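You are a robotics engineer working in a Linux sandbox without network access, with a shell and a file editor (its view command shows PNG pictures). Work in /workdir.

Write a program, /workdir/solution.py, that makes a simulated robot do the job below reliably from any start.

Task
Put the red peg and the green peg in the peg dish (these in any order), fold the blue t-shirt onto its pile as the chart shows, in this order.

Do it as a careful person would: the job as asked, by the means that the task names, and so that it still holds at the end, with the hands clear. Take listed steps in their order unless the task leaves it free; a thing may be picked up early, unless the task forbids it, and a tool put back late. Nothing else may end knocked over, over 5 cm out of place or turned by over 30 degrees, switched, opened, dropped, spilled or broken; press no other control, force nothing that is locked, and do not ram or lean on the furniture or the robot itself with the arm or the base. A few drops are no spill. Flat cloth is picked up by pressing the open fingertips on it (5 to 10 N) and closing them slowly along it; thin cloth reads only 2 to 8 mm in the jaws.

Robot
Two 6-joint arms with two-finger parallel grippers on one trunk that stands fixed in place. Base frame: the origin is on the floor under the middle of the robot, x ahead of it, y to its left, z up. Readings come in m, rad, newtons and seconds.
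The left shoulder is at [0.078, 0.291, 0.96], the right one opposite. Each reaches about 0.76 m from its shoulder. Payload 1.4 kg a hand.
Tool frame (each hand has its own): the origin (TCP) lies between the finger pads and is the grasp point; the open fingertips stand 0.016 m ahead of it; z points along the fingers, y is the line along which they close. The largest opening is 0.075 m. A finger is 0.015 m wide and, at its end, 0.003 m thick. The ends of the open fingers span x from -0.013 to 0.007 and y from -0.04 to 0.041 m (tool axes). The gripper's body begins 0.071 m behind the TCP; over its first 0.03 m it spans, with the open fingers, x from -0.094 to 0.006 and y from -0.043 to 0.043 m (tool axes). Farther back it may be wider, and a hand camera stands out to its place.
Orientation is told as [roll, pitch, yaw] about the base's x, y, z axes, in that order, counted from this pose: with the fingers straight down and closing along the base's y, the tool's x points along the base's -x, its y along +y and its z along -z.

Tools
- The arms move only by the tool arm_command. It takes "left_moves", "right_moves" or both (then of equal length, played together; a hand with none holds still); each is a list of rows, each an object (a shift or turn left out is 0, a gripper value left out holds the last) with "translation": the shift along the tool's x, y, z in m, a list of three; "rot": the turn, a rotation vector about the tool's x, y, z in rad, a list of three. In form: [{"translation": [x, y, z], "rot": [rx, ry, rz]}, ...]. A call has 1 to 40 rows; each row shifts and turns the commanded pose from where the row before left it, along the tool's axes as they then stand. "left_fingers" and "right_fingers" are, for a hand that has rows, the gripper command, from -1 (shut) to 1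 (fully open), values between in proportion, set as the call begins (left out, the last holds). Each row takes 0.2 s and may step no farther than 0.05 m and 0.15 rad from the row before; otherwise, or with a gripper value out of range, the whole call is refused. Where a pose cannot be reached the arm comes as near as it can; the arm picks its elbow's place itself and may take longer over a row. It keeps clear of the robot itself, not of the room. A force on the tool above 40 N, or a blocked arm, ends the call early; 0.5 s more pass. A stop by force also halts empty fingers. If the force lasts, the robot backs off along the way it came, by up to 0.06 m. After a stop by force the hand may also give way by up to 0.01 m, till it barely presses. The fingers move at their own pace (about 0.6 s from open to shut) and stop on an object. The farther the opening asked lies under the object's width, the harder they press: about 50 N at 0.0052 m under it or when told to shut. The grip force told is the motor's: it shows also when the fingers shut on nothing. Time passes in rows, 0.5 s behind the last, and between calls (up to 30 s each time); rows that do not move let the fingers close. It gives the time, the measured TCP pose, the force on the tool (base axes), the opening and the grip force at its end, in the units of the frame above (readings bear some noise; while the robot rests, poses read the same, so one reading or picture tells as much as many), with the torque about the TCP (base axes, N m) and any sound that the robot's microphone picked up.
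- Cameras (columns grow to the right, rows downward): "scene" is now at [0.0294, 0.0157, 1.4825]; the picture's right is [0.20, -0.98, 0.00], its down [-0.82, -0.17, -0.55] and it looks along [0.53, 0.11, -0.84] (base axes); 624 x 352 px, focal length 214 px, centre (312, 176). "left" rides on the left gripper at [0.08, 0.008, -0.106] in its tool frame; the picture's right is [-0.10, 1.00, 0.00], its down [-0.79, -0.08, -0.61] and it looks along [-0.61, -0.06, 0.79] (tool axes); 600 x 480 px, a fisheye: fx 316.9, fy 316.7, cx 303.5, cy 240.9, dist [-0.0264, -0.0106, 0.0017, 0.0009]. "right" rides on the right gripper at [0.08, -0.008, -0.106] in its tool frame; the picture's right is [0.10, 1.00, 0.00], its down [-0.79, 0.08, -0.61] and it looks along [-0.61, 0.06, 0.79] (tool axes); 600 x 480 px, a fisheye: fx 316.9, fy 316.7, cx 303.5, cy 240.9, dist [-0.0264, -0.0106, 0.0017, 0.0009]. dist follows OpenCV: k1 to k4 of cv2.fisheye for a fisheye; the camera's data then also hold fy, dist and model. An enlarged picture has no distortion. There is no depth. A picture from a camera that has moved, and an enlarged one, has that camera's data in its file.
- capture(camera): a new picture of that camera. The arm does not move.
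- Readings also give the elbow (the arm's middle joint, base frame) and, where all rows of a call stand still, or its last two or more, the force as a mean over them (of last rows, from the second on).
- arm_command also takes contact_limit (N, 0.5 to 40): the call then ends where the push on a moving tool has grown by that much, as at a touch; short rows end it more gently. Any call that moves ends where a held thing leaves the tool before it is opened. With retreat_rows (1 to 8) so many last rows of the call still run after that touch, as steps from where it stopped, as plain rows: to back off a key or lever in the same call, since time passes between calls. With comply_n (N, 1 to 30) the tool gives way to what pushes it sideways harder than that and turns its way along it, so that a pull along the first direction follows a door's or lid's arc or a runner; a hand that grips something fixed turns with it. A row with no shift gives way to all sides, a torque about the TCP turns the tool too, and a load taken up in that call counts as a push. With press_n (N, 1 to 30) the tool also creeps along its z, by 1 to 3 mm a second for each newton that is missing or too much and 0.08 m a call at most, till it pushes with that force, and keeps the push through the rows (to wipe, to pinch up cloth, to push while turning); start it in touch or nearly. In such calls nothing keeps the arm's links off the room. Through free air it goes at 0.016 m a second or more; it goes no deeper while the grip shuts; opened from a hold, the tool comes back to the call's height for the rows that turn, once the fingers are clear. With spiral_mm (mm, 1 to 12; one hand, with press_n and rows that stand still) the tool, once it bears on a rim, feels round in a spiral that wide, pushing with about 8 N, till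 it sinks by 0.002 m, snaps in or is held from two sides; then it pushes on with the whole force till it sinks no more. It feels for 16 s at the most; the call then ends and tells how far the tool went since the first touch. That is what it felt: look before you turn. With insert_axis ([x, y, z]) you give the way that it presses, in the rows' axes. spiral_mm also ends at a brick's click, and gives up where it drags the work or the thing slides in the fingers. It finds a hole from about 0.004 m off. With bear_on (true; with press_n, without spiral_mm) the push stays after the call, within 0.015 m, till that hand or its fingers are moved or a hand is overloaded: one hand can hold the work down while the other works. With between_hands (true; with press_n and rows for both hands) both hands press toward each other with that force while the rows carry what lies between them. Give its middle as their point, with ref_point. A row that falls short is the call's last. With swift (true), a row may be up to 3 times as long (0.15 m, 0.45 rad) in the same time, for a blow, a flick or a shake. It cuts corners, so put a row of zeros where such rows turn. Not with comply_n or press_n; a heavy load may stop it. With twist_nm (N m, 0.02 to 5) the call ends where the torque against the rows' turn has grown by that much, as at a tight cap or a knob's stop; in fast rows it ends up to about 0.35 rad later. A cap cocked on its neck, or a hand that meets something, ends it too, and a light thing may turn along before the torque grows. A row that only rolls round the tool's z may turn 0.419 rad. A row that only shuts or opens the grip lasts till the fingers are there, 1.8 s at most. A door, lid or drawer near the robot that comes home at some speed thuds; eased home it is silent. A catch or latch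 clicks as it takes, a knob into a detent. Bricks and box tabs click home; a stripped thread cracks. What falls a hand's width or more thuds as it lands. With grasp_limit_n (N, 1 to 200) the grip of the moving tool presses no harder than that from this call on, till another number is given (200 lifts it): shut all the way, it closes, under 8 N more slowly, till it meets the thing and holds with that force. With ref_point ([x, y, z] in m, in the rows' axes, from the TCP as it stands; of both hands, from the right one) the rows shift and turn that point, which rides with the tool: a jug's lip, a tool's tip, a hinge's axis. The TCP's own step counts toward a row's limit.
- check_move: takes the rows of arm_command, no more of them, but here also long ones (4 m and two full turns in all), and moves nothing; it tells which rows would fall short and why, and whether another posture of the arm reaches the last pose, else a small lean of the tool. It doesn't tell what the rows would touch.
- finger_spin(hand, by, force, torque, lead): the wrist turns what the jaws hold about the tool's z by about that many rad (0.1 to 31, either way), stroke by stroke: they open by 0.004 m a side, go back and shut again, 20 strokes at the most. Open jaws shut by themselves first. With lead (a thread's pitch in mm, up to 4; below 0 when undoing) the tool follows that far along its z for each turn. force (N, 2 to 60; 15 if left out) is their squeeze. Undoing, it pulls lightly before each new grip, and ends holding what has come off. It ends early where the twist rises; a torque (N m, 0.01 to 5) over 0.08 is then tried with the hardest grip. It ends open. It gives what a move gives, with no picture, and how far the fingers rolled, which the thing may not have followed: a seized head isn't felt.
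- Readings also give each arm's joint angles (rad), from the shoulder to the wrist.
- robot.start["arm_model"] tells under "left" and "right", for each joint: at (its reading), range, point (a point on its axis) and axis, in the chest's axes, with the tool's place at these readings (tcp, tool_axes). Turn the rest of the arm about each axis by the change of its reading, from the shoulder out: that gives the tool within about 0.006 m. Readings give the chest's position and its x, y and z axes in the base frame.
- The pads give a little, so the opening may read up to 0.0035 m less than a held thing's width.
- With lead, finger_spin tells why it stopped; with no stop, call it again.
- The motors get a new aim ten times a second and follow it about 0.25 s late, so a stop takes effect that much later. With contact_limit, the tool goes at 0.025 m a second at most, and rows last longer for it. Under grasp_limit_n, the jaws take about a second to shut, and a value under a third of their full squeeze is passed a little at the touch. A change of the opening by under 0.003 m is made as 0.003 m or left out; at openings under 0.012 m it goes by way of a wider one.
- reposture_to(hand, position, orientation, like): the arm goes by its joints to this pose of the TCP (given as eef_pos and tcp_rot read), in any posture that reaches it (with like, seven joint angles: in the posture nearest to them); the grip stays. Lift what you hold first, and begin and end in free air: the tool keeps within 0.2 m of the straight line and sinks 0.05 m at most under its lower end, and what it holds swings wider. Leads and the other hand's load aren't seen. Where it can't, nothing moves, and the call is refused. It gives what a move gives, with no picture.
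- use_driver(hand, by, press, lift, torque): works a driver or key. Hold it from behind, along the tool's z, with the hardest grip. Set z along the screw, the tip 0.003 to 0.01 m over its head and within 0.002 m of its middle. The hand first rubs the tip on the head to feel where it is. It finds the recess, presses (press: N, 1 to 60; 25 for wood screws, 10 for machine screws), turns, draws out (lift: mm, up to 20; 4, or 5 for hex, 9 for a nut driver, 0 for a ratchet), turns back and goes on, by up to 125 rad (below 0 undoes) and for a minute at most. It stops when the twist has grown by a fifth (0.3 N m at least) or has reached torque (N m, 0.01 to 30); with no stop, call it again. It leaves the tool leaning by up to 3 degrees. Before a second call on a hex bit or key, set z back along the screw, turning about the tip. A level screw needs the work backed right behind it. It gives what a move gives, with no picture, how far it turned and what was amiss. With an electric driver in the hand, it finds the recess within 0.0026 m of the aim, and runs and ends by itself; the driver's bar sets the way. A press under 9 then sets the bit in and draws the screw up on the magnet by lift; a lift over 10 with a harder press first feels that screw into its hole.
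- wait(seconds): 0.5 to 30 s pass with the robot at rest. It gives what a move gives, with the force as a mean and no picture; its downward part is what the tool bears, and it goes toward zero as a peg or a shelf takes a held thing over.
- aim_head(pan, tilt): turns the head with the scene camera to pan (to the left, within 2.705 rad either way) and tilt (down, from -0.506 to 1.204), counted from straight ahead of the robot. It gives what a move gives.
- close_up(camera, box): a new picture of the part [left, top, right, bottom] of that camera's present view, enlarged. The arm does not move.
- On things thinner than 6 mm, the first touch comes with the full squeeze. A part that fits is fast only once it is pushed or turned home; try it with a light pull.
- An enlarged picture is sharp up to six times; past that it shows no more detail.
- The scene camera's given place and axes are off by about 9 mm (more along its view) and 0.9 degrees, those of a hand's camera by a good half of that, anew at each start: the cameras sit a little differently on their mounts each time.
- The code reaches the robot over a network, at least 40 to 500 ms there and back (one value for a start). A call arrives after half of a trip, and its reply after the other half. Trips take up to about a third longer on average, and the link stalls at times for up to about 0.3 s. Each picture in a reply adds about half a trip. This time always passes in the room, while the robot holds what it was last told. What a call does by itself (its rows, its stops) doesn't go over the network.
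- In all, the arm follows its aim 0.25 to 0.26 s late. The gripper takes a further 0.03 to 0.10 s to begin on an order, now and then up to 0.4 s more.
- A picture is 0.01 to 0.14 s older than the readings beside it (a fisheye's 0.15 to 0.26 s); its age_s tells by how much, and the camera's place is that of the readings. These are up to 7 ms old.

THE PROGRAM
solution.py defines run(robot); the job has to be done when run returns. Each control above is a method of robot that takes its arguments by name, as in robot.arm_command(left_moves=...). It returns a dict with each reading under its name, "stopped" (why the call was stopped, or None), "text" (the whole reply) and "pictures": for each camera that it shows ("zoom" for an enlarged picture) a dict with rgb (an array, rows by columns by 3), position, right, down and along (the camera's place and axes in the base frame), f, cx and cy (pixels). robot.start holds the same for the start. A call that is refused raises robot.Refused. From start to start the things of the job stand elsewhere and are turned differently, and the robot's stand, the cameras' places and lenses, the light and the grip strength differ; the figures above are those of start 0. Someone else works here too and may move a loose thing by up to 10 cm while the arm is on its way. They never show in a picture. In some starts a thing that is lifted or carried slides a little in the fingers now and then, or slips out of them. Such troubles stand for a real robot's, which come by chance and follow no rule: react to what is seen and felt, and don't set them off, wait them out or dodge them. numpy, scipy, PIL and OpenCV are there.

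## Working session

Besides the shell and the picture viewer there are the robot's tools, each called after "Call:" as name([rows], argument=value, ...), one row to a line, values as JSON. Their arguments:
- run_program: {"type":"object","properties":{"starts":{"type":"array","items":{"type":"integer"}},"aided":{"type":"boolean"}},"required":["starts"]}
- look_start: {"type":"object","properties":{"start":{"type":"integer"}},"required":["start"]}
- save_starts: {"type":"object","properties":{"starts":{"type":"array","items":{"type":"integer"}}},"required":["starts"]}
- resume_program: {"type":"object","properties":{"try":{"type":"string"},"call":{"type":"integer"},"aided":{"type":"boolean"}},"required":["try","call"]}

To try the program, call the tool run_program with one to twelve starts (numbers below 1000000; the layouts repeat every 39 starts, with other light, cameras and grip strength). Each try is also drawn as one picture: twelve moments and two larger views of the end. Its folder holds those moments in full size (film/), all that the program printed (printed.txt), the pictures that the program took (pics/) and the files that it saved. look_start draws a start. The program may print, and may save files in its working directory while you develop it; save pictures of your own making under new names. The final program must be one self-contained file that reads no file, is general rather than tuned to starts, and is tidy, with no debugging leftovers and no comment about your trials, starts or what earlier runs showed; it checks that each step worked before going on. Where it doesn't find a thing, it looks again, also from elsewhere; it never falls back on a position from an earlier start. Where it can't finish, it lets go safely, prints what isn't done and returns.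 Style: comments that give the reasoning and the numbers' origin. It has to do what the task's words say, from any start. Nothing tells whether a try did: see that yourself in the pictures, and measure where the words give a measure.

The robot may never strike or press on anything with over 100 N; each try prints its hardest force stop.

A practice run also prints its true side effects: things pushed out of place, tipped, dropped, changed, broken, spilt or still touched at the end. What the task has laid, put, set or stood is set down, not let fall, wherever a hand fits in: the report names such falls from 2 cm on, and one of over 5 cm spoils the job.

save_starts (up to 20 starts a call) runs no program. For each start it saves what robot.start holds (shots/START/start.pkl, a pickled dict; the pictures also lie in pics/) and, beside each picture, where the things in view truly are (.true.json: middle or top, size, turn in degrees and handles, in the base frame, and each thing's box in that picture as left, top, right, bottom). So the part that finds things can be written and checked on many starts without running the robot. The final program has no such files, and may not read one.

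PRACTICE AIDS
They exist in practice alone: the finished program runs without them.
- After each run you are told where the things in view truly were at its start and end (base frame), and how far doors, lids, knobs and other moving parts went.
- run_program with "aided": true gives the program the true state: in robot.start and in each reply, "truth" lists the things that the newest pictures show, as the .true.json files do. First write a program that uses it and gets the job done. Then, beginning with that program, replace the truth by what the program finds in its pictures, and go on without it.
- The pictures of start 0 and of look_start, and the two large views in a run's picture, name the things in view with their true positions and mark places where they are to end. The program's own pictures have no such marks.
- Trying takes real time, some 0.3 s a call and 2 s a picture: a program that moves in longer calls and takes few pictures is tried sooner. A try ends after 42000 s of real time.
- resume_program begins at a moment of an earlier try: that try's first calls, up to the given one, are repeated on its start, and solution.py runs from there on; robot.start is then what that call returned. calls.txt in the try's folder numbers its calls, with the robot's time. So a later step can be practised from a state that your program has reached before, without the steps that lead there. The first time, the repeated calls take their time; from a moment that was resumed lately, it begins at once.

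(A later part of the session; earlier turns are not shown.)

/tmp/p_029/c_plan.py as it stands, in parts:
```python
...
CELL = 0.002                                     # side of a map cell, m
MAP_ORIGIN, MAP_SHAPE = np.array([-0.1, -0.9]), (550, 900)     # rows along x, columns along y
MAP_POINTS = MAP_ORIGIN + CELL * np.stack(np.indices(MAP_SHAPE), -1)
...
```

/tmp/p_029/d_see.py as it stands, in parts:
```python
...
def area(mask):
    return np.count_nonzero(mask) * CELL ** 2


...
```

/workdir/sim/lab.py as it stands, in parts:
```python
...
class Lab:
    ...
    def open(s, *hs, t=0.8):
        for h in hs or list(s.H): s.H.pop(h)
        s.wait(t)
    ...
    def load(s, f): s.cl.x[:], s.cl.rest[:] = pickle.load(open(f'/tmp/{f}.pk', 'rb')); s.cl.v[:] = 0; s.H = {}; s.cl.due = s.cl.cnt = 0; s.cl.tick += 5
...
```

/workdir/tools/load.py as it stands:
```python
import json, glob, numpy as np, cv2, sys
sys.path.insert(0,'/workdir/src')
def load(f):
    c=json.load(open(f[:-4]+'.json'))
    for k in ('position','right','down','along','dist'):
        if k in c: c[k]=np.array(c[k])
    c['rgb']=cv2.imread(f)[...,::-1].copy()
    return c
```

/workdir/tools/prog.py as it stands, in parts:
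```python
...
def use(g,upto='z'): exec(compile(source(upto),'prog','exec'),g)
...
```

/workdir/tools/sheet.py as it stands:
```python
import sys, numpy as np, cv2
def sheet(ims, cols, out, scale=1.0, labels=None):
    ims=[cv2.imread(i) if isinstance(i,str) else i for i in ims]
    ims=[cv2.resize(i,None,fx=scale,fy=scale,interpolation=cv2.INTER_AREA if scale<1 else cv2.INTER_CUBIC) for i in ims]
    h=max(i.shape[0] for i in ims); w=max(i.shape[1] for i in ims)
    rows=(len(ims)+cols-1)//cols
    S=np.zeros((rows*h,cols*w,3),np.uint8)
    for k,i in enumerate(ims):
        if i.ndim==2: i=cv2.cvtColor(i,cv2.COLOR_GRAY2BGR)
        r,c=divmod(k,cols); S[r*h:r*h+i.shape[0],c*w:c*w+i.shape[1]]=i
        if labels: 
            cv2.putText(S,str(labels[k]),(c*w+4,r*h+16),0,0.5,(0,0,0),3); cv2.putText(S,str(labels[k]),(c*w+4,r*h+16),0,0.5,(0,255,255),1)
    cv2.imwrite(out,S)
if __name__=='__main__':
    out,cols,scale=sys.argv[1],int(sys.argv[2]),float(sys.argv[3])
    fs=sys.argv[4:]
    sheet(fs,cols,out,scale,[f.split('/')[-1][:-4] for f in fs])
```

```bash
cd /workdir && cat p/d_see.py p/e_arms.py
```

```text
# ---------------------------------------------------------------- seeing
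class View:
    """One picture: its geometry, and the colour classes of its pixels."""

    def __init__(self, picture):
        self.rgb = np.asarray(picture['rgb'])
        self.position = np.array(picture['position'], float)
        self.axes = np.array([picture[k] for k in ('right', 'down', 'along')], float)
        self.focal = np.array([picture['f'], picture.get('fy', picture['f'])])
        self.centre = np.array([picture['cx'], picture['cy']])
        self.fisheye = picture['dist'] if picture.get('model') == 'fisheye' else None
        # Logarithms of colour ratios do not change with shade; the 6 calms dark pixels.
        red, green, blue = np.moveaxis(
            np.log(cv2.GaussianBlur(self.rgb.astype(np.float32), (0, 0), 0.7) + 6), -1, 0)
        r, b = red - green, blue - green
        self.warmth, self.light = r - b, np.maximum(np.maximum(red, green), blue)
        self.vivid = np.abs(r)
        # Wood reads r = 0 to 0.2 and b = -0.1 to -0.4; each limit is about half way to a thing.
        lit = self.light > np.log(30)
        self.red = lit & (r + 0.5 * b > 0.25) & (r > 0.35)
        self.green = lit & (r < -0.12) & (b < -0.2) & (r + b < -0.5)
        self.yellow = lit & (b < -0.9) & (np.abs(r - 0.1) < 0.3)
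        self.blue = lit & (b - r > 0.42) & (b > 0.08)
        # The printed sun is paler than the dish, but has blue all round it.
        within_blue = ndimage.binary_fill_holes(ndimage.binary_dilation(self.blue, iterations=2))
        self.sun = within_blue & (b < -0.55) & (np.abs(r - 0.1) < 0.3)

    def _radius(self, angle):
        if self.fisheye is None:
            return np.tan(np.minimum(angle, 1.5))
        return angle * np.polyval(np.r_[self.fisheye[::-1], 1], angle ** 2)

    def pixels(self, points):
        local = (points - self.position) @ self.axes.T
        off_axis = length(local[..., :2]) + 1e-9
        scale = self._radius(np.arctan2(off_axis, local[..., 2])) / off_axis
        return self.centre + self.focal * local[..., :2] * scale[..., None]

    def rays(self, pixels):
        offset = (np.asarray(pixels, float) - self.centre) / self.focal
        table = np.linspace(0, 1.4, 400)
        angle = np.interp(length(offset), self._radius(table), table)
        return at_height(unit(offset) * np.sin(angle)[..., None], np.cos(angle)) @ self.axes

    def cast(self, pixels, z):
        """Where the pixels' rays meet the level z."""
        rays = self.rays(pixels)
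        return (self.position + rays * (z - self.position[2]) / np.minimum(rays[..., 2:], -0.02))[..., :2]

    def on_level(self, z, *images, points=MAP_POINTS):
        """Pixel images laid out as maps, as if all they show lay at the level z."""
        where = np.clip(self.pixels(at_height(points, z)), -9, 9999).astype(np.float32)
        maps = [cv2.remap(image.astype(np.float32), where, None, cv2.INTER_LINEAR) for image in images]
        return [m > 0.5 if image.dtype == bool else m for m, image in zip(maps, images)]


def disc(radius):
    return cv2.getStructuringElement(cv2.MORPH_ELLIPSE, (2 * round(radius / CELL) + 1,) * 2)


def grown(mask, by):
    """A map region grown by some metres, or shrunk if they are below zero."""
    return (cv2.dilate if by > 0 else cv2.erode)(mask.astype(np.uint8), disc(abs(by))) > 0


def area(mask):
    return np.count_nonzero(mask) * CELL ** 2


def parts(mask, least):
    """The connected parts of a map region that cover at least some square metres, largest first."""
    _, labels, facts, _ = cv2.connectedComponentsWithStats(mask.astype(np.uint8))
    sizes = facts[1:, cv2.CC_STAT_AREA] * CELL ** 2
    return [labels == k + 1 for k in np.argsort(-sizes) if sizes[k] >= least]


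def outline(mask):
    """The outer border of a region's largest part, anticlockwise, in metres."""
    borders = cv2.findContours(mask.astype(np.uint8), cv2.RETR_EXTERNAL, cv2.CHAIN_APPROX_NONE)[0]
    return MAP_ORIGIN + CELL * max(borders, key=cv2.contourArea)[:, 0, ::-1]


def polygon(corners):
    cells = np.round(16 * (np.asarray(corners) - MAP_ORIGIN) / CELL).astype(np.int32)
    return cv2.fillPoly(np.zeros(MAP_SHAPE, np.uint8), [cells[:, ::-1]], 1, shift=4) > 0


def hull(mask):
    return polygon(cv2.convexHull(MAP_POINTS[mask].astype(np.float32))[:, 0])


def rectangle(mask):
    """Middle, size (short, long) and direction of the long side of the least box round a region."""
    middle, size, degrees = cv2.minAreaRect(MAP_POINTS[mask].astype(np.float32))
    return np.array(middle), np.sort(size), np.radians(degrees + 90 * (size[0] < size[1]))


def box_of(mask, up):
    """Middle, direction, width and length of a boxy region that lies within 0.35 rad of a direction.

    The outermost 2 % at each side do not count, so that a small tip does not move the box.
    """
    ups = heading(bearing(up) + np.linspace(-0.35, 0.35, 71))
    axes = np.stack([across(ups), ups], 1)
    low, high = np.percentile(axes @ MAP_POINTS[mask].T, [2, 98], axis=-1)
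    best = np.argmin(ndimage.uniform_filter1d(np.prod(high - low, -1), 7))
    return (low + high)[best] / 2 @ axes[best], ups[best], *(high - low)[best] / 0.96


def straight_side(mask, outward):
    """A point on the longest straight piece of a region's border that faces about outward,
    that piece's own normal, and its length."""
    border = outline(mask)
    normals = -across(unit(np.roll(border, -5, 0) - np.roll(border, 5, 0)))
    border = border[(normals @ outward > 0.85) & ((border - MAP_POINTS[mask].mean(0)) @ outward > 0)]
    if len(border) < 10:
        return MAP_POINTS[mask].mean(0), outward, 0.0
    reach = heading(bearing(outward) + np.linspace(-0.3, 0.3, 41)) @ border.T
    on_line = (np.abs(reach[:, ::3, None] - reach[:, None]) < 0.004).reshape(-1, len(border))
    points = border[on_line[np.argmax(on_line.sum(1))]]
    normal = np.linalg.eigh(np.cov(points.T))[1][:, 0]
    normal *= np.sign(normal @ outward)
    return points.mean(0) + CELL / 2 * normal, normal, len(points) * CELL


def along_border(corners, step):
    """Points at even steps on the lines through some corners."""
    way = np.r_[0, np.cumsum(length(np.diff(corners, axis=0)))]
    return np.stack([np.interp(np.arange(0, way[-1], step), way, a) for a in np.transpose(corners)], -1)


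def fit_shape(mask, shape, middle, angle, span, swing):
    """Shift and turn points, from a guessed pose, till they lie on a region's border.

    Returns their root mean square distance from it, and the pose. No point counts for more
    than 0.02 m, so that a part may be hidden or touch something else.
    """
    field = np.minimum(np.abs(distance_to(mask)), 0.02) ** 2
    for span, step, swing, turns in ((span, 0.012, swing, 21), (0.014, 0.002, swing / 8, 11)):
        steps = np.arange(-span, span + 1e-6, step)
        middles = middle + np.stack(np.meshgrid(steps, steps), -1).reshape(-1, 2)
        angles = angle + np.linspace(-swing, swing, turns)
        misfit = np.array([sample(field, middles[:, None] + shape @ [way, across(way)]).mean(1)
                           for way in heading(angles)])
        i, j = np.unravel_index(np.argmin(misfit), misfit.shape)
        middle, angle = middles[j], angles[i]
    return np.sqrt(misfit.min()), middle, angle


def cloth_map(view, z=TABLE):
    """Map of the blue cloth, with its print: all that is less warm than wood between blue."""
    blue, warmth, light = view.on_level(z, view.blue, view.warmth, view.light)
    blue = grown(grown(blue, -0.002), 0.002)
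    closed = grown(grown(blue, 0.016), -0.016)
    ring = grown(closed, 0.03) & ~closed & (light > np.log(90))
    if not ring.any():
        return blue
    pale = (warmth < np.median(warmth[ring]) - 0.2) & (light > np.log(90))
    return ndimage.binary_fill_holes(blue | closed & pale)


def find_front(view, things):
    """Map of how far each cell lies behind the table's front edge.

    The edge is the longest straight step from dim to bright that has all things behind it.
    If none shows, the table reaches under the trunk.
    """
    light = cv2.GaussianBlur(view.on_level(TABLE, view.light)[0], (0, 0), 2)
    seen = ~grown((light < np.log(85)) | things, 0.014) & (length(MAP_POINTS - [0.3, 0]) < 0.65)
    slope = np.stack(np.gradient(light), -1)
    seen &= length(slope) > 0.008
    points, slope, held = MAP_POINTS[seen], unit(slope[seen]), MAP_POINTS[things][::20]
    best = (0.3 * 0.004 / CELL ** 2, heading(0.0), 0.1)      # an edge shows for 0.3 m at least
    for inward in heading(np.radians(np.arange(-70, 70, 0.5))):
        along = slope @ inward
        votes, steps = np.histogram(points @ inward, 200, (-0.2, 0.6),
                                    weights=np.sign(along) * (np.abs(along) > 0.95))
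        votes = np.convolve(votes, [0.25, 0.5, 0.25], 'same') * (steps[1:] < np.min(held @ inward) + 0.02)
        if votes.max() > best[0]:
            best = (votes.max(), inward, steps[np.argmax(votes) + 1])
    return MAP_POINTS @ best[1] - best[2]


def find_chart(view, things, depth):
    """Map of the chart, which stands on the table and is less warm in colour than the wood."""
    warmth, light = (cv2.medianBlur(m, 5) for m in view.on_level(TABLE, view.warmth, view.light))
    ring = grown(things, 0.05) & ~grown(things, 0.025) & (depth > 0.02) & (light > np.log(90))
    pale = ((warmth < np.median(warmth[ring]) - 0.12) & (light > np.median(light[ring]) - 0.3)
            & (np.abs(depth - 0.47) < 0.27) & ~grown(things, 0.01) & (length(MAP_POINTS) < 1.0))
    writing = np.abs(cv2.Laplacian(light, cv2.CV_32F))
    found = parts(grown(grown(pale, 0.008), -0.028), 0.004)
    if not found:
        return np.zeros(MAP_SHAPE, bool)
    return hull(grown(max(found, key=lambda part: writing[part].sum()), 0.022))


def find_cloths(view):
    """Maps of the broad blue things within reach, from left to right."""
    blue = cloth_map(view) & (length(MAP_POINTS - [0.1, 0]) < 0.85)
    cores = parts(grown(blue, -0.024), 0.0005)
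    found = [grown(core, 0.04) & blue for core in cores if length(MAP_POINTS[core].mean(0)) < 0.85]
    return sorted(found, key=lambda part: -MAP_POINTS[part][:, 1].mean())


def find_prints(view, z):
    """The suns of face-up shirts: where each is, and the direction from the waves under it to it."""
    yellow, blue, light = view.on_level(z, view.sun, view.blue, view.light)
    white = ~blue & ~yellow & (light > np.log(110)) & grown(cloth_map(view, z), -0.006)
    prints = []
    for part in parts(grown(yellow, -0.004), 0.0002):
        sun = MAP_POINTS[part].mean(0)
        waves = MAP_POINTS[white & (np.abs(length(MAP_POINTS - sun) - 0.07) < 0.022)]
        if len(waves) > 30:
            prints.append((sun, bearing(sun - waves.mean(0))))
    return prints


def dish_map(view, z):
    """Map of the yellow dish as if it lay at the level z; empty if it does not show."""
    yellow = grown(grown(view.on_level(z, view.yellow)[0], 0.006), -0.006)
    found = parts(yellow & (length(MAP_POINTS) < 1.0), 0.006)
    return hull(found[0]) if found else np.zeros(MAP_SHAPE, bool)


def find_dish(view):
    """Map of the yellow dish at the height of its rim, or None."""
    dish = dish_map(view, TABLE + 0.025)
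    return dish if dish.any() else None


# ---------------------------------------------------------------- the robot
# Each joint trails its command by LAG_BIAS +- LAG_FRICTION (rad), by the way it last turned.
LAG_BIAS = np.array([0.0, 0.003, -0.005, 0.004, -0.001, 0.0])
LAG_FRICTION = np.array([0.004, 0.012, 0.011, 0.008, 0.006, 0.006])
PARK = np.array([inverse(hand, np.array([0.162, 0.473 * SIDE[hand], 1.024]),
                         tool_axes(1.05 * SIDE[hand], 0.2)) for hand in BOTH])


class Body:
    """Arms and cameras: plays joint paths as rows, and takes pictures."""

    def __init__(self, robot):
        self.robot, self.reading, self.room = robot, robot.start, Room()
        self.aim = self.joints()              # what the arms were last told
        self.refusal = ''                     # the reply to the last rows, if the robot cut them short
        self.mounts = ([], [])                # measured errors of the hand cameras' places
        self.offsets = ([np.zeros(2)], [np.zeros(2)])   # where a hand found things, less where the head did
        self.pinched = [DOWN, DOWN]           # tool axes in which the held cloth lies untwisted
        for hand in BOTH:
            self._correct_mount(hand, View(robot.start['pictures'][HANDS[hand]]))

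    def pose(self, hand):
        axes = Rotation.from_euler('xyz', self.reading[HANDS[hand] + '_tcp_rot']).as_matrix() @ DOWN
        return self.reading[HANDS[hand] + '_eef_pos'] + TIP * axes[:, 2], axes

    def joints(self):
        return np.array([inverse(hand, *self.pose(hand)) for hand in BOTH])

    def tip(self, hand):
        return self.pose(hand)[0]

    def offset(self, hand):
        """Where this hand finds things, less where the head sees them."""
        return np.median(self.offsets[hand][-5:], 0)

    def opening(self, hand):
        return self.reading[HANDS[hand] + '_gripper_width']

    def force(self, hand):
        return np.array(self.reading[HANDS[hand] + '_contact_force'])

    def _send(self, path, hands, opening, **options):
        call = {}
        for hand in hands:
            tip, axes, _ = forward(hand, np.vstack([self.aim[hand], path[:, hand]]))
            back = np.swapaxes(axes[:-1], 1, 2)
            shifts = (back @ np.diff(tip - TIP * axes[..., 2], axis=0)[..., None])[..., 0]
            turns = Rotation.from_matrix(back @ axes[1:]).as_rotvec()
            call[HANDS[hand] + '_moves'] = [{'translation': shift, 'rot': turn} for shift, turn
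                                            in zip(shifts.tolist(), turns.tolist())]
            if opening is not None:
                call[HANDS[hand] + '_fingers'] = float(2 * opening / FULL_OPENING - 1)
        self.reading = self.robot.arm_command(**call, **options)
        # After a stop the robot counts on from where the arms are.
        self.refusal = self.reading['text'] if 'hand out of reach' in self.reading['text'] else ''
        done = not (self.reading['stopped'] or self.refusal)
        self.aim[hands] = (path[-1] if done else self.joints())[hands]
        for hand in hands if self.refusal else []:
            self._settle(hand)
        return done

    def _settle(self, hand):
        """Make the present pose the commanded one, which is unknown after rows that fell short."""
        self.aim[hand], name = self.joints()[hand], HANDS[hand]
        with contextlib.suppress(self.robot.Refused):
            self.reading = self.robot.reposture_to(hand=name, position=self.reading[name + '_eef_pos'],
                                                   orientation=self.reading[name + '_tcp_rot'])

    def play(self, path, hands, speed=0.24, opening=None, **options):
        """Follow a joint path from where the arms are, at one speed or one for each of its legs.

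        False if a stop ended it.
        """
        hands, path = list(hands), np.array(path)
        path[1:] += LAG_BIAS + LAG_FRICTION * np.tanh(np.diff(path, axis=0) / 0.008)
        path[0] = self.aim
        knots = np.arange(len(path))
        fine = np.linspace(0, knots[-1], 8 * knots[-1] + 1)

        def along(where):
            return np.apply_along_axis(lambda q: np.interp(where, knots, q), 0, path)

        tip, axes, _ = forward(np.array(hands), along(fine)[:, hands])
        # A row lasts 0.2 s, and may shift 0.05 m and turn 0.15 rad, or three times that if swift.
        swift = np.max(speed) > 0.245
        shift = length(np.diff(tip - TIP * axes[..., 2], axis=0))
        shift /= 0.2 * np.repeat(speed * np.ones(knots[-1]), 8)[:, None]
        turn = length(np.diff(axes, axis=0).reshape(len(fine) - 1, -1, 9)) / np.sqrt(2)
        rows = np.r_[0, np.cumsum(np.maximum(shift, turn / (0.3 if swift else 0.14)).max(1) + 1e-6)]
        path = along(np.interp(np.linspace(0, rows[-1], int(rows[-1]) + 2)[1:], rows, fine))
        if swift:
            options['swift'] = True
        return all(self._send(path[k:k + 40], hands, opening, **options)
                   for k in range(0, len(path), 40))

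    def fingers(self, hands, opening, **options):
        """Open or shut the jaws. Rows that creep by a hair take less time than one that stands still."""
        self._send(self.aim + 0.0004 * np.array([1, -1, 0])[:, None, None], list(hands), opening, **options)

    def grasp(self, hand, force):
        """Shut the jaws with a limited force. They are slow at that, so wait till they rest."""
        for _ in range(4):
            before = self.opening(hand)
            self._send(self.aim[None], [hand], 0.0, grasp_limit_n=force)
            if abs(self.opening(hand) - before) < 0.002:
                break

    def lead(self, tracks, twist=0.1, turns=None, **options):
        """Lead the tips through {hand: points}; twist tells how firmly they keep their axes."""
        path, fault = plan_carry(self.room, self.joints(), tracks, turns, twist)
        note('lead fault', fault)  #dev
        while not self.play(path, tracks, **options) and self.refusal and self._keep_wider():
            passed = np.argmin(sum(length(track - self.tip(hand)) for hand, track in tracks.items()))
            rest = {hand: track[min(passed + 1, len(track) - 1):] for hand, track in tracks.items()}
            path, options = plan_carry(self.room, self.joints(), rest)[0], {'speed': 0.15}
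        self.room.wider[:] = 0

    def _keep_wider(self):
        """After a stop, keep farther from the other arm if that was in the way, else from the room."""
        self.room.wider[int('other arm' in self.refusal)] += 1.5 * MARGIN
        return self.room.wider.sum() < 4 * MARGIN

    def press(self, targets, force, opening=None):
        """Bring the tips down to {hand: point} and push on what is there with about that force.

        The soft arm is commanded past the point; where the surface proves to be lower than
        reckoned, the force falls short and the push is renewed from where the hand has got to.
        """
        tracks = {hand: point + np.outer([0.025, 0.012, 0], UP) for hand, point in targets.items()}
        path, fault = plan_carry(self.room, self.joints(), tracks, twist=0.1)
        note('press fault', fault)  #dev
        hands, speed = list(targets), [0.2, 0.1, 0.04, 0.05]        # a faster touch is a knock
        for _ in range(3):
            pushed = [pressing(hand, path[-1, hand], force) for hand in BOTH]
            self.play([*path, pushed], hands, speed, opening)
            hands = [hand for hand in hands if not 0.75 * force < self.force(hand)[2] < force + 6]
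            if not hands:
                break
            path, speed = self.joints()[None], 0.05

    def transit(self, goals, speed=0.45, **options):
        """Go to joint goals {hand: q} through free air; after a stop, by a wider way."""
        while True:
            path, fault = plan_transit(self.room, self.joints(), goals)
            note('transit fault', fault)  #dev
            done = fault < 2 * MARGIN and self.play(path, goals, speed, **options)
            if done or not self._keep_wider():
                break
        self.room.wider[:] = 0
        if not done:
            raise Blocked('there is no free way for the arms')

    def parked(self, hand):
        return np.abs(self.aim[hand] - PARK[hand]).max() < 0.1

    def park(self, hands=BOTH):
        """Take the hands out of the scene camera's view."""
        if away := {hand: PARK[hand] for hand in hands if not self.parked(hand)}:
            self.transit(away)

    def scene(self, region=None):
        """A picture from the head, enlarged to some points on the table if they are given."""
        if region is None:
            self.wide = View(self.robot.capture(camera='scene')['pictures']['scene'])
            return self.wide
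        pixels, size = self.wide.pixels(at_height(region, TABLE)), self.wide.rgb.shape[1::-1]
        box = np.clip([pixels.min(0), pixels.max(0)], 0, size).astype(int)
        return View(self.robot.close_up(camera='scene', box=box.ravel().tolist())['pictures']['zoom'])

    def hand_view(self, hand):
        """A picture from a hand, in which places compare well with that hand's readings."""
        picture = self.robot.capture(camera=HANDS[hand])['pictures'][HANDS[hand]]
        return self._correct_mount(hand, View(picture))

    def _correct_mount(self, hand, view):
        """Shift the camera so that it sees the two fingertips where they are."""
        tip, axes = self.pose(hand)
        dark = (view.light < np.log(75)) & ~view.blue
        labels = cv2.connectedComponents(cv2.medianBlur(dark.astype(np.uint8), 5))[1]
        column, row = view.pixels(tip - 0.096 * axes[:, 2]).astype(int)
        gripper = dark & (labels == np.bincount(labels[row - 30:row, column - 40:column + 40].ravel(),
                                                dark[row - 30:row, column - 40:column + 40].ravel()).argmax())
        view.hidden = cv2.dilate((gripper | (view.light < np.log(16))).astype(np.uint8), np.ones((9, 9))) > 0
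        half = self.opening(hand) / 2 + 0.0015
        tips = tip + np.array([[0.005, -half, 0], [0.005, half, 0]]) @ axes.T
        expected, seen = view.pixels(tips), []
        for column, row in expected.astype(int):
            rows, columns = np.nonzero(gripper[row - 45:row + 40, column - 35:column + 35])
            if len(rows) and 0 < rows.min() and np.count_nonzero(rows < rows.min() + 8) < 90:
                seen.append([column - 35 + columns[rows < rows.min() + 3].mean(), row - 45 + rows.min()])
        if half > 0.018 and len(seen) == 2 and length(np.diff(seen - expected, axis=0)[0]) < 16:
            rays = view.rays(seen)
            off_ray = np.eye(3) - rays[:, :, None] * rays[:, None, :]
            self.mounts[hand].append(axes.T @ np.linalg.solve(
                off_ray.sum(0) + 0.02 * np.eye(3), np.einsum('kij,kj', off_ray, tips - view.position)))
            note('mount', hand, self.mounts[hand][-1] * 1000)  #dev
        if self.mounts[hand]:
            view.position += axes @ np.median(self.mounts[hand], 0)
        return view
```

```bash
cd /workdir && cat p/b_kin.py p/c_plan.py p/f_pegs.py
```

```text
# ---------------------------------------------------------------- kinematics
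# The lengths and ranges are those of robot.start["arm_model"], in closed form: a waist,
# three parallel pitch joints, a sideways lean and a roll whose axis misses the fingers.
# All places of a hand in this program are those of its tip, the middle between the fingertips.
SIDE = np.array([1.0, -1.0])
WAIST = np.array([[0.06, 0.3, 0.96], [0.06, -0.3, 0.96]])
SHOULDER, UPPER_ARM, FOREARM, WRIST, ELBOW_ZERO = 0.02, 0.264, 0.2523, 0.0739, 0.2401
TIP = 0.016                                                    # fingertips ahead of the TCP
WRIST_TO_TIP = np.array([0.044, 0.0, 0.1664 + TIP])
# The ranges less 0.06 rad for corrections; the elbow also stays 0.3 rad short of straight.
JOINT_MIN = np.array([-2.52, -1.47, ELBOW_ZERO + 0.3, -1.47, 0.1, -2.0])
JOINT_MAX = np.array([2.95, 2.0, 2.99, 1.47, 3.04, 2.0])
STIFFNESS = np.array([80.0, 80.0, 80.0, 10.0, 10.0, 10.0])    # N m/rad, torque over lag
DOWN = np.diag([-1.0, 1.0, -1.0])                              # tool axes at roll = pitch = yaw = 0
FULL_OPENING = 0.075
# Balls that cover an arm: a place, the radius toward the room (below zero if it does not count
# there), and that toward the other arm, which also covers what check_move keeps apart.
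# First fingers, body, wrist and hand camera, as x, y, z in tool axes.
TOOL_BALLS = np.array(
    [[0, 0, 0, 0.014, 0.022], [-0.008, 0, -0.025, 0.025, 0.031], [-0.025, 0, -0.05, 0.035, 0.032]]
    + [[x, side * y, z, *radii] for side in SIDE for x, y, z, *radii in (
        [-0.078, 0.028, -0.085, 0.022, 0.022], [-0.044, 0.028, -0.085, 0.022, 0.022],
        [-0.01, 0.028, -0.085, 0.022, 0.022], [-0.114, 0.075, -0.073, -0.03, -0.008])]
    + [[-0.044, 0, -0.125, 0.034, 0.034], [-0.044, 0, -0.166, 0.038, 0.038],
       [0.08, 0, -0.106, 0.018, 0.022], [0.035, 0, -0.12, 0.018, 0.018]]) - [0, 0, TIP, 0, 0]
# Then the wrist's motor and the forearm, along and across their links.
WRIST_BALLS = np.array([[-0.023, -0.083, -0.03, 0.028], [0.027, -0.076, -0.03, 0.028]])
FOREARM_BALLS = np.array([[0, 0, 0.04, 0.052], [0.063, 0, 0.04, 0.042], [0.126, 0, 0.04, 0.036],
                          [0.189, 0, 0.04, 0.036], [0.252, 0, 0.04, 0.049], [0.041, -0.063, -0.03, 0.069]])
RADII, ARM_RADII = np.vstack([balls[:, -2:] for balls in (TOOL_BALLS, WRIST_BALLS, FOREARM_BALLS)]).T


def forward(hand, q):
    """Tip, tool axes and ball centres for joint angles; hand may be an array of hands."""
    side = SIDE[hand][..., None]
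    waist, shoulder, elbow, pitch, lean, roll = np.moveaxis(q, -1, 0)[..., None]
    out = at_height(heading(-(side * waist)[..., 0]), 0.0)

    def link(angle):
        return np.sin(angle) * out + np.cos(angle) * UP

    pitch, lean, roll = shoulder + elbow + pitch, side * (lean - np.pi / 2), -side * roll
    first = WAIST[hand] + SHOULDER * out + UPPER_ARM * link(shoulder)
    forearm = [link(shoulder + elbow - ELBOW_ZERO + turn) for turn in (0, np.pi / 2)]
    ahead, aside, back = link(pitch), at_height(across(out), 0.0), link(pitch + np.pi / 2)
    z = np.cos(lean) * ahead + np.sin(lean) * aside
    y = np.cos(lean) * aside - np.sin(lean) * ahead
    axes = np.stack([np.cos(roll) * back + np.sin(roll) * y,
                     np.cos(roll) * y - np.sin(roll) * back, z], -1)
    wrist = first + FOREARM * forearm[0] + WRIST * ahead
    tip = wrist + axes @ WRIST_TO_TIP
    balls = np.concatenate([tip[..., None, :] + TOOL_BALLS[:, :3] @ np.swapaxes(axes, -1, -2),
                            wrist[..., None, :] + WRIST_BALLS[:, :2] @ np.stack([z, back], -2),
                            first[..., None, :] + FOREARM_BALLS[:, :2] @ np.stack(forearm, -2)], -2)
    return tip, axes, balls


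def inverse(hand, tip, axes):
    """Joint angles for tool poses; a pose beyond reach gives a straight elbow."""
    side, wrist = SIDE[hand], tip - axes @ WRIST_TO_TIP - WAIST[hand]
    azimuth, x, z = bearing(wrist), axes[..., 0], axes[..., 2]
    out = at_height(heading(azimuth), 0.0)
    pitch = wrap(np.arctan2(np.sum(z * out, -1), z[..., 2]) - 2.0) + 2.0
    lean = np.arcsin(np.clip(np.sum(z * np.cross(UP, out), -1), -1, 1))
    back = np.cos(pitch)[..., None] * out - np.sin(pitch)[..., None] * UP
    roll = np.arctan2(np.sum(x * np.cross(z, back), -1), np.sum(x * back, -1))
    far = length(wrist[..., :2]) - SHOULDER - WRIST * np.sin(pitch)
    high = wrist[..., 2] - WRIST * np.cos(pitch)
    bend = np.arccos(np.clip((far ** 2 + high ** 2 - UPPER_ARM ** 2 - FOREARM ** 2)
                             / (2 * UPPER_ARM * FOREARM), -1, 1))
    shoulder = np.arctan2(far, high) - np.arctan2(FOREARM * np.sin(bend),
                                                  UPPER_ARM + FOREARM * np.cos(bend))
    elbow = bend + ELBOW_ZERO
    return np.stack([-side * azimuth, shoulder, elbow, pitch - shoulder - elbow,
                     np.pi / 2 + side * lean, -side * roll], -1)


def tool_axes(yaw, tilt):
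    """Fingers down, closing across the direction yaw, their tips tilted toward it."""
    yaw, tilt = np.broadcast_arrays(yaw, tilt)
    toward = at_height(heading(yaw), 0.0)
    y = np.cross(UP, toward)
    z = np.sin(tilt)[..., None] * toward - np.cos(tilt)[..., None] * UP
    return np.stack([np.cross(y, z), y, z], -1)


def turned(axes, angle):
    return Rotation.from_rotvec(angle * UP).as_matrix() @ axes


def leaned(axes, lean):
    """Tool axes turned so that the wrist moves toward a level vector, by its length in rad."""
    return Rotation.from_rotvec(at_height(across(lean), 0.0)).as_matrix() @ axes


def pressing(hand, q, force):
    """The joint command that makes the soft arm at q push straight down with that force."""
    probes = forward(hand, q + 1e-4 * np.vstack([np.zeros(6), np.eye(6)]))[0][:, 2]
    return q - force * (probes[1:] - probes[0]) / 1e-4 / STIFFNESS


# ---------------------------------------------------------------- maps and motion planning
CELL = 0.002                                     # side of a map cell, m
MAP_ORIGIN, MAP_SHAPE = np.array([-0.1, -0.9]), (550, 900)     # rows along x, columns along y
MAP_POINTS = MAP_ORIGIN + CELL * np.stack(np.indices(MAP_SHAPE), -1)
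# The trunk's shoulder plate, with the 0.017 m that the robot itself keeps from it.
PLATE = np.array([[-0.3, -0.427, 0.853], [0.174, 0.427, 0.912]])
MARGIN = 0.012                                   # covers the arms' lag and reading errors
ROOMY = 0.045                                    # the clearance that is kept where it costs little
BOTH = np.array([LEFT, RIGHT])


def sample(field, xy):
    cells = np.moveaxis((np.asarray(xy)[..., :2] - MAP_ORIGIN) / CELL, -1, 0)
    flat = ndimage.map_coordinates(field, cells.reshape(2, -1), float, order=1, mode='nearest')
    return flat.reshape(cells.shape[1:])


def distance_to(mask):
    """Distance of each map cell from a region, below zero inside it."""
    outside, inside = (cv2.distanceTransform(m.astype(np.uint8), cv2.DIST_L2, 5)
                       for m in (mask == 0, mask != 0))
    return np.clip((outside - inside) * CELL, -1, 1)


def box_distance(excess):
    return length(np.maximum(excess, 0)) + np.minimum(excess.max(-1), 0)


class Room:
    """What the arms keep clear of: table, trunk, and named blocks that stand on the table."""

    def __init__(self):
        self.blocks = {}
        self.touched = None               # the block that is being worked on, and is not avoided
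        self.wider = np.zeros(2)          # further distance to keep from the room, and between the arms

    def put(self, name, mask, top):
        self.blocks[name] = (distance_to(mask), top)

    @contextlib.contextmanager
    def touching(self, name):
        self.touched = name
        try:
            yield
        finally:
            self.touched = None

    def clearance(self, balls):
        """Free space round each ball; the two finger balls may touch the table."""
        free = box_distance(np.abs(balls - PLATE.mean(0)) - np.ptp(PLATE, axis=0) / 2)
        free[..., 2:] = np.minimum(free[..., 2:], balls[..., 2:, 2] - TABLE)
        for name, (field, top) in self.blocks.items():
            if name != self.touched:
                free = np.minimum(free, box_distance(np.stack([sample(field, balls), balls[..., 2] - top], -1)))
        return free - RADII


def arm_gaps(a, b):
    """Free space between each ball of one arm and each of the other."""
    square = (np.sum(a * a, -1)[..., :, None] + np.sum(b * b, -1)[..., None, :]
              - 2 * a @ np.swapaxes(b, -1, -2))
    return np.sqrt(np.maximum(square, 0)) - ARM_RADII[:, None] - ARM_RADII


def refine(room, path, fixed, points, axes, pull, twist):
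    """Bend a joint path (steps, hands, joints) toward wanted tips and axes (Gauss-Newton).

    pull and twist weigh the points and axes; what is marked fixed stays. The weights put
    joint ranges and clearance first, then the points, the axes and smoothness. Returns the
    path and its worst fault in metres: a point missed, or a ball far inside the margin.
    """
    steps = len(path)
    loose = np.repeat(~fixed.ravel(), 6)
    change = np.diff(np.eye(steps), axis=0)
    smooth = np.kron(0.03 ** 2 * change.T @ change, np.diag([1, 1, 1, 0.4, 0.4, 0.3] * 2))
    probes = 1e-4 * np.vstack([np.zeros(12), np.eye(12)]).reshape(13, 1, 2, 6)

    def errors(q, wider=room.wider):
        tip, now, balls = forward(BOTH, q)
        gaps = arm_gaps(balls[..., 0, :, :], balls[..., 1, :, :]) - wider[1] - MARGIN / 2     # both arms stray
        free = np.minimum(room.clearance(balls) - wider[0], np.stack([gaps.min(-1), gaps.min(-2)], -2))
        turn = (now - axes) * twist[..., None, None]
        return np.concatenate([pull[..., None] * (tip - points),
                               -2 * beyond(MARGIN - free) - 0.15 * beyond(ROOMY - free),
                               turn[..., 1], turn[..., 2],
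                               2 * (q - np.clip(q, JOINT_MIN, JOINT_MAX))], -1)

    def cost(q):
        return np.sum(errors(q) ** 2) + q.ravel() @ smooth @ q.ravel()

    worst, damping = cost(path), 1e-3
    for _ in range(30):
        error = errors(path + probes).reshape(13, steps, -1)
        slope = np.moveaxis(error[1:] - error[0], 0, 1) / 1e-4
        normal = smooth.copy()
        for k, block in enumerate(slope @ np.swapaxes(slope, 1, 2)):
            normal[12 * k:12 * k + 12, 12 * k:12 * k + 12] += block
        descent = -(slope @ error[0][..., None]).ravel() - smooth @ path.ravel()
        normal, before = normal[np.ix_(loose, loose)], worst
        for _ in range(7):
            trial = path.copy()
            trial.reshape(-1)[loose] += np.linalg.solve(normal + damping * np.eye(len(normal)),
                                                        descent[loose])
            if (value := cost(trial)) < worst:
                path, worst, damping = trial, value, damping / 4
                break
            damping = damping * 6 + 1e-5
        if before - worst < 0.003 * before:
            break
    path = np.where(fixed[..., None], path, np.clip(path, JOINT_MIN - 0.02, JOINT_MAX + 0.02))
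    error = errors(path, (0, 0))
    fault = np.maximum(length(error[..., :3]) * (pull >= 1), -error[..., 3:3 + len(RADII)].min(-1) / 2)
    return path, np.max(fault * ~fixed)


def plan_transit(room, start, goals, height=TABLE + 0.115):
    """A path to joint goals {hand: q} that climbs steeply and crosses above the heap."""
    end = np.array([goals.get(hand, start[hand]) for hand in BOTH])
    share = 0.5 - 0.5 * np.cos(np.linspace(0, np.pi, 14))
    path = start + share[:, None, None] * (end - start)
    points, axes, _ = forward(BOTH, path)
    ramps = [points[k, :, 2] + 3 * length((points - points[k])[..., :2]) for k in (0, -1)]
    points[..., 2] = np.maximum(points[..., 2], np.minimum(height, np.minimum(*ramps)))
    fixed = np.tile([hand not in goals for hand in BOTH], (len(path), 1))
    fixed[[0, -1]] = True
    weights = np.ones(fixed.shape)
    return refine(room, path, fixed, points, axes, 0.2 * weights, 0.01 * weights)


def plan_carry(room, start, tracks, turns=None, twist=0.012):
    """A path on which tips follow {hand: points} and keep their axes, or take on {hand: axes}."""
    steps = 1 + len(next(iter(tracks.values())))
    path = np.tile(start, (steps, 1, 1))
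    points, axes, _ = forward(BOTH, path)
    fixed = np.ones((steps, 2), bool)
    for hand, track in tracks.items():
        points[1:, hand], fixed[1:, hand] = track, False
    for hand, end in (turns or {}).items():
        if end.ndim == 2:
            turn = Rotation.from_matrix(end @ axes[0, hand].T).as_rotvec()
            end = Rotation.from_rotvec(np.linspace(0 * turn, turn, steps)[1:]).as_matrix() @ axes[0, hand]
        axes[1:, hand] = end
    weights = np.ones(fixed.shape)
    # The search ends in the nearest hollow, so it begins at the wanted poses, or else at the start.
    wanted = np.clip(np.unwrap(inverse(BOTH, points, axes), axis=0), JOINT_MIN, JOINT_MAX)
    best = refine(room, np.where(fixed[..., None], path, wanted), fixed, points, axes, weights, twist * weights)
    if best[1] > MARGIN / 2:
        best = min(best, refine(room, path, fixed, points, axes, weights, twist * weights), key=lambda plan: plan[1])
    return best


def grips(room, hand, point, closing, slack, max_tilt, later=None):
    """Poses with both fingertips level at a point, best first: their costs and joints.

    closing is the wanted direction of the jaws' travel, and slack how far it may be off;
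    max_tilt is passed only where nothing else reaches.
    later is a place that the hand should also reach with that grip, and its turn on the way.
    """
    off, flip, tilt = (a.ravel() for a in np.meshgrid(
        np.linspace(-1, 1, 15), (-0.5 * np.pi, 0.5 * np.pi), np.linspace(-1, 1, 19) * (max_tilt + 0.225)))
    axes = tool_axes(closing + off * slack + flip, tilt)
    tip = point + 0.007 * np.abs(np.sin(tilt))[:, None] * UP
    q = inverse(hand, np.stack([tip, tip + 0.04 * UP]), axes)
    spare = np.minimum(q - JOINT_MIN, JOINT_MAX - q).min((0, 2))
    free = room.clearance(forward(hand, q[0])[2]).min(-1)
    cost = (0.5 * off ** 2 + 4 * tilt ** 2 + 25 * beyond(np.abs(tilt) - max_tilt) + 0.05 * q[0, :, 5] ** 2
            + 2 * beyond(0.15 - spare) + 30 * beyond(2 * MARGIN - free) + 100 * beyond(MARGIN - free))
    if later is not None:
        then = inverse(hand, later[0], turned(axes, later[1]))
        cost += 15 * length(forward(hand, then)[0] - later[0]) + 3 * beyond(np.abs(then[:, 5]) - JOINT_MAX[5])
    order = [k for k in np.argsort(cost) if spare[k] > 0 and free[k] > MARGIN / 2]
    return cost[order], q[0, order]


def shifted(hand, q, by):
    """The joints for the pose of q moved by a vector."""
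    tip, axes, _ = forward(hand, q)
    return inverse(hand, tip + by, axes)


def best_pair(options, rises, wider):
    """Of each hand's grips the cheapest two that keep the arms apart.

    That also holds when they are lifted by their rises, and when either hand trails the other upward.
    """
    if not all(len(cost) for cost, _ in options):
        return None
    costs, poses = zip(*([a[::len(a) // 130 + 1] for a in option] for option in options))
    shares = ([0, 1, 0.4, 0], [0, 1, 0, 0.4])
    balls = [forward(hand, np.stack([shifted(hand, q, share * rises[hand] * UP) for share in shares[hand]], 1))[2]
             .astype(np.float32) for hand, q in enumerate(poses)]
    gap = np.array([arm_gaps(left, balls[RIGHT]).min((1, 2, 3)) for left in balls[LEFT]]) - wider
    cost = costs[LEFT][:, None] + costs[RIGHT] + 15 * beyond(ROOMY - gap) + 100 * beyond(2 * MARGIN - gap)
    i, j = np.unravel_index(np.argmin(np.where(gap > 0, cost, np.inf)), cost.shape)
    note('pair gap', gap[i, j] + wider, 'cost', cost[i, j])  #dev
    return (poses[LEFT][i], poses[RIGHT][j]) if gap[i, j] > 0 else None


# ---------------------------------------------------------------- the table and the pegs
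PEG_HEIGHT, DISH_FLOOR, DISH_RIM, PILE_TOP = 0.016, TABLE + 0.004, TABLE + 0.03, TABLE + 0.042


class Table:
    """Where things are, as the head camera last saw them with the arms parked."""

    def __init__(self, body):
        self.body = body
        body.park()
        body.robot.aim_head(pan=0.0, tilt=1.0)
        self.depth = self.chart = self.pile = None
        self.survey()

    def survey(self):
        self.body.park()
        view = self.view = self.body.scene()
        cloths, self.dish = find_cloths(view), find_dish(view)
        if not cloths or self.dish is None:
            raise Trouble('the shirt or the dish is not in sight')
        room, things = self.body.room, np.any(cloths + [self.dish], 0)
        if self.depth is None:
            self.depth = find_front(view, things)
            self.chart = find_chart(view, things, self.depth)
            room.put('chart', self.chart, TABLE + 0.27)
        self.shirt = cloths[0]
        self.pile = hull(cloths[-1]) if len(cloths) > 1 else np.zeros(MAP_SHAPE, bool)
        room.put('pile', self.pile, PILE_TOP)
        room.put('dish', self.dish & ~grown(self.dish, -0.006), DISH_RIM)

    def free_ground(self):
        """Map of the distance to the nearest thing or edge."""
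        return np.minimum(distance_to(self.shirt | self.pile | self.dish | self.chart), self.depth)


def find_peg(view, colour, allowed):
    """Middle and direction of the peg of that colour within a map region, or None."""
    mask, vivid, light = view.on_level(TABLE + PEG_HEIGHT / 2, getattr(view, colour), view.vivid, view.light)
    found = parts(grown(grown(mask & allowed, 0.006), -0.006), 0.0003)
    for part in sorted(found, key=lambda part: -np.percentile(vivid[part], 90)):
        middle, size, _ = rectangle(part)
        on_table = np.percentile(light[grown(part, 0.03) & ~part], 75) > np.log(120)
        if size[0] < 0.045 and size[1] < 0.11 and on_table:
            return middle, bearing(np.linalg.eigh(np.cov(MAP_POINTS[part].T))[1][:, 1])
    return None


def peg_route(room, peg, goals, max_tilt):
    """The best hand, and its grips on a peg and at one of some goals (point, direction, slack).

    Both grips have nearly the same tilt, so that the peg comes down level.
    """
    best = (np.inf, None)
    for hand in BOTH:
        cost, q = grips(room, hand, at_height(peg[0], TABLE), peg[1] + np.pi / 2, 0.25, max_tilt)
        for point, direction, slack in goals if len(q) else []:
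            cost_to, q_to = grips(room, hand, point, direction + np.pi / 2, slack, max_tilt)
            tilt, tilt_to = (forward(hand, a)[1][:, 2, 0] for a in (q, q_to))
            total = cost[:, None] + cost_to + np.where(np.abs(tilt[:, None] - tilt_to) < 0.14, 0, np.inf)
            if total.size and total.min() < best[0]:
                i, j = np.unravel_index(np.argmin(total), total.shape)
                best = (total.min(), (hand, q[i], q_to[j]))
    return best[1]


def peg_goals(table, colour):
    """Places for a peg in the dish, and free spots on the way there for a change of hands."""
    middle, _, turn = rectangle(table.dish)
    other = find_peg(table.view, 'green' if colour == 'red' else 'red', grown(table.dish, -0.01))
    # The pegs lie side by side, 0.022 m to either side of the dish's middle.
    ways = turn + np.pi / 2 * np.arange(4)
    if other is not None:
        ways = [min(other[1] + np.pi * np.arange(2),
                    key=lambda way: across(heading(way)) @ (other[0] - middle))]
    free = MAP_POINTS[(table.free_ground() > 0.06) & (MAP_POINTS[..., 0] > 0.24)][::41]
    spots = free[np.argsort(length(free - [0.3, 0.05]))[:40:4]]
    return ([(at_height(middle + 0.022 * across(heading(way)), DISH_FLOOR), way, 0.5) for way in ways],
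            [(at_height(spot, TABLE), 0.0, np.pi / 2) for spot in spots])


def has_peg(body, hand):
    return 0.008 < body.opening(hand) < 0.024


def set_peg_down(body, hand, place):
    body.press({hand: place}, 4.0)
    body.fingers([hand], 0.032, grasp_limit_n=200)
    body.lead({hand: [place + 0.06 * UP]})


def carry_peg(body, table, colour, peg):
    """One try to bring a peg into the dish, or else to where the other hand reaches it."""
    in_dish, on_the_way = peg_goals(table, colour)
    # Look from close by, since the peg may have been moved and the head camera is 0.02 m off.
    for _ in range(3):
        for max_tilt, direct in itertools.product((0.5, 0.75), (True, False)):
            goals = in_dish if direct else [g for g in on_the_way if length(g[0][:2] - peg[0]) > 0.15]
            if route := peg_route(body.room, peg, goals, max_tilt):
                break
        else:
            raise Trouble(f'the {colour} peg is out of reach')
        hand, grip, goal = route
        body.park([1 - hand])
        body.transit({hand: shifted(hand, grip, 0.06 * UP)}, opening=FULL_OPENING)
        planned, peg = peg, find_peg(body.hand_view(hand), colour, length(MAP_POINTS - peg[0]) < 0.15)
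        note('peg', colour, planned, 'hand', hand, 'dish', bool(direct), 'seen', peg)  #dev
        if peg is None:
            return
        if length(peg[0] - planned[0]) < 0.025 and abs(wrap(peg[1] - planned[1], np.pi)) < 0.2:
            break
    low = forward(hand, grip)[0] + at_height(peg[0] - planned[0], 0.0)
    body.press({hand: low}, 5.0, opening=0.042)
    body.grasp(hand, 25)
    body.lead({hand: [low + 0.06 * UP]}, opening=None if has_peg(body, hand) else 0.042)
    if has_peg(body, hand):
        body.transit({hand: shifted(hand, goal, 0.06 * UP)}, speed=0.24)
    if not has_peg(body, hand):
        return
    low = forward(hand, goal)[0]
    if direct:
        dish = find_dish(body.hand_view(hand))
        note('dish', rectangle(table.dish)[0], dish is not None and rectangle(dish))  #dev
        if dish is not None and rectangle(dish)[1][0] > 0.1:
            low[:2] += rectangle(dish)[0] - rectangle(table.dish)[0]
            body.room.put('dish', dish & ~grown(dish, -0.006), DISH_RIM)
    set_peg_down(body, hand, low)


def put_pegs(body, table):
    for _ in range(10):
        reach = (table.depth > 0) & (length(MAP_POINTS) < 0.9) & ~table.chart & ~table.pile
        pegs = {colour: find_peg(table.view, colour, reach) for colour in ('red', 'green')}
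        loose = [colour for colour, peg in pegs.items()
                 if peg is None or sample(distance_to(table.dish), peg[0]) > -0.008]
        if not loose:
            return
        found = [colour for colour in loose if pegs[colour]]
        if not found:
            raise Trouble(f'the {loose[0]} peg is not in sight')
        with contextlib.suppress(Blocked):
            carry_peg(body, table, found[0], pegs[found[0]])
        for hand in BOTH:
            if has_peg(body, hand):
                free = MAP_POINTS[(table.free_ground() > 0.06) & (MAP_POINTS[..., 0] > 0.28)]
                set_peg_down(body, hand, at_height(free[np.argmin(length(free - body.tip(hand)[:2]))], TABLE))
        table.survey()
    raise Trouble('the pegs are not in the dish')
```

```bash
cd /workdir && cat /tmp/lies.py tools/prog.py tools/story.py && cat > /tmp/l2.py <<'E'
import sys,pickle; sys.path.insert(0,'/workdir/tools')
from prog import use
use(globals(),'h')
import cv2
D=pickle.load(open('/tmp/lies.pkl','rb'))
print(len(D), D[0].keys())
ims=[]
for d in D:
    m=d['cloth']; c=MAP_POINTS[m].mean(0)
    i,j=((c-MAP_ORIGIN)/CELL).astype(int)
    M=np.pad(m,200)[i+200-130:i+200+130,j+200-150:j+200+150][::-1,::-1]
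    im=cv2.resize((M*200).astype(np.uint8),None,fx=.42,fy=.42,interpolation=cv2.INTER_AREA)
    cv2.putText(im,d['name']+' %.3f'%area(m),(0,9),0,.33,255,1); ims.append(im)
while len(ims)%10: ims.append(ims[0]*0)
cv2.imwrite('view/a.png',np.vstack([np.hstack(ims[k:k+10]) for k in range(0,len(ims),10)]))
E
python /tmp/l2.py
```

```text
import sys; sys.path.insert(0,'/workdir/tools')
from prog import *; from data import looks
use(globals(),'h')
def note(*a): pass
import re,pickle
out=[]
for d in sorted(glob.glob('/workdir/runs/02[789]_start*')):
    L=open(d+'/log.txt').read().split('\n'); z=sorted(glob.glob(d+'/pics/*_zoom.png')); k=-1; pile=None; stage=None
    for i,l in enumerate(L):
        if re.match(r' *\d+ t=.* close_up',l): k+=1
        m=re.match(r'   # pile \[(.*)\] (\S+)',l)
        if m: pile=(np.array(m[1].split(),float),np.radians(float(m[2])))
        m=re.match(r'   # stage \[(.*)\] (\S+)',l)
        if m: stage=np.array(m[1].split(),float)
        if l.startswith('   # lie') and k<len(z):
            v=View(load(z[k])); cover=grown(polygon(placed(CORNERS*PILE_SIZE,*pile)),0.03)
            c=parts(cloth_map(v,TABLE+.003)&~cover,0.006)[0]
            t=next(x for x in L[i::-1] if 'TRUE seen' in x); t=eval(re.search(r'\{.*\}',t)[0])
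            out.append(dict(name=d.split('start')[1]+':'+z[k][-12:-9],run=d[-12:],file=z[k],cloth=c,stage=stage,true=t))
pickle.dump(out,open('/tmp/lies.pkl','wb')); print(len(out),[ (o['name'],round(area(o['cloth']),3)) for o in out])
import glob,sys,json,numpy as np,cv2
sys.path.insert(0,'/workdir/tools')
from load import load
from sheet import sheet
np.set_printoptions(precision=3,suppress=True,linewidth=200)
def source(upto='z'): return ''.join(open(f).read() for f in sorted(glob.glob('/workdir/p/[a-z]_*.py')) if f.split('/')[-1][0]<=upto)
def use(g,upto='z'): exec(compile(source(upto),'prog','exec'),g)
def things(n): return sum((json.load(open(f'/workdir/shots/{n%39}/pics/000_{c}.true.json'))['things'] for c in ('scene','left','right')),[])
def clear():
    out={}
    for d in sorted(glob.glob('/workdir/runs/005*')+glob.glob('/workdir/runs/009*')):
        out[int(d.split('start')[1])]=sorted(glob.glob(d+'/pics/*_scene.png'))[1]
    return out
def show(m): 
    m=m if m.ndim==3 else np.repeat(m[...,None].astype(np.uint8)*255,3,2)
    return np.ascontiguousarray(m[::-1,::-1,::-1])
# story.py out cols scale filter dirs... : zooms labelled with the note that follows
import sys,re,glob,cv2,numpy as np
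out,cols,scale,flt=sys.argv[1],int(sys.argv[2]),float(sys.argv[3]),sys.argv[4]; tiles=[]
for d in sys.argv[5:]:
    L=open(d+'/log.txt').read().split('\n'); files=sorted(glob.glob(d+'/pics/*zoom.png')); k=-1; items=[]
    for i,l in enumerate(L):
        if re.match(r' *\d+ t=.* close_up',l):
            k+=1; nx=[]
            for m in L[i+1:]:
                if re.match(r' *\d+ t=',m): break
                nx.append(m.strip('# '))
            tag=next((m.split()[1] for m in nx if m.startswith('TRUE')),'box'); more=' '.join(m for m in nx if not m.startswith(('TRUE','lead','transit','pair','lag')))
            if tag=='hung': tag='hung' if 'ROUND' in more else 'hung2'; more=L[i-1].strip('# ')[4:].replace('median','m').replace('spread','s'); more=re.sub(r'low quarter \S+','',more)
            if tag=='seen': tag='lie' if 'lie:' in more else 'strip' if 'box' in more else 'pick'
            more=more.replace('lie: misfit','').replace('ROUND neighbour','')
            if k<len(files): items.append((files[k],tag,more))
    for f,tag,more in items:
        if not re.fullmatch(flt,tag): continue
        im=cv2.imread(f); im=cv2.resize(im,(int(624*scale),int(352*scale)),interpolation=cv2.INTER_AREA)
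        t=f"{d.split('start')[-1]}:{f[-12:-9]} {tag} {more[:30]}"
        for c,w in (((0,0,0),3),((0,255,255),1)): cv2.putText(im,t,(2,12),0,0.38,c,w)
        tiles.append(im)
while len(tiles)%cols: tiles.append(0*tiles[0])
cv2.imwrite(out,np.vstack([np.hstack(tiles[k:k+cols]) for k in range(0,len(tiles),cols)])); print(len(tiles))
94 dict_keys(['name', 'run', 'file', 'cloth', 'stage', 'true'])
```

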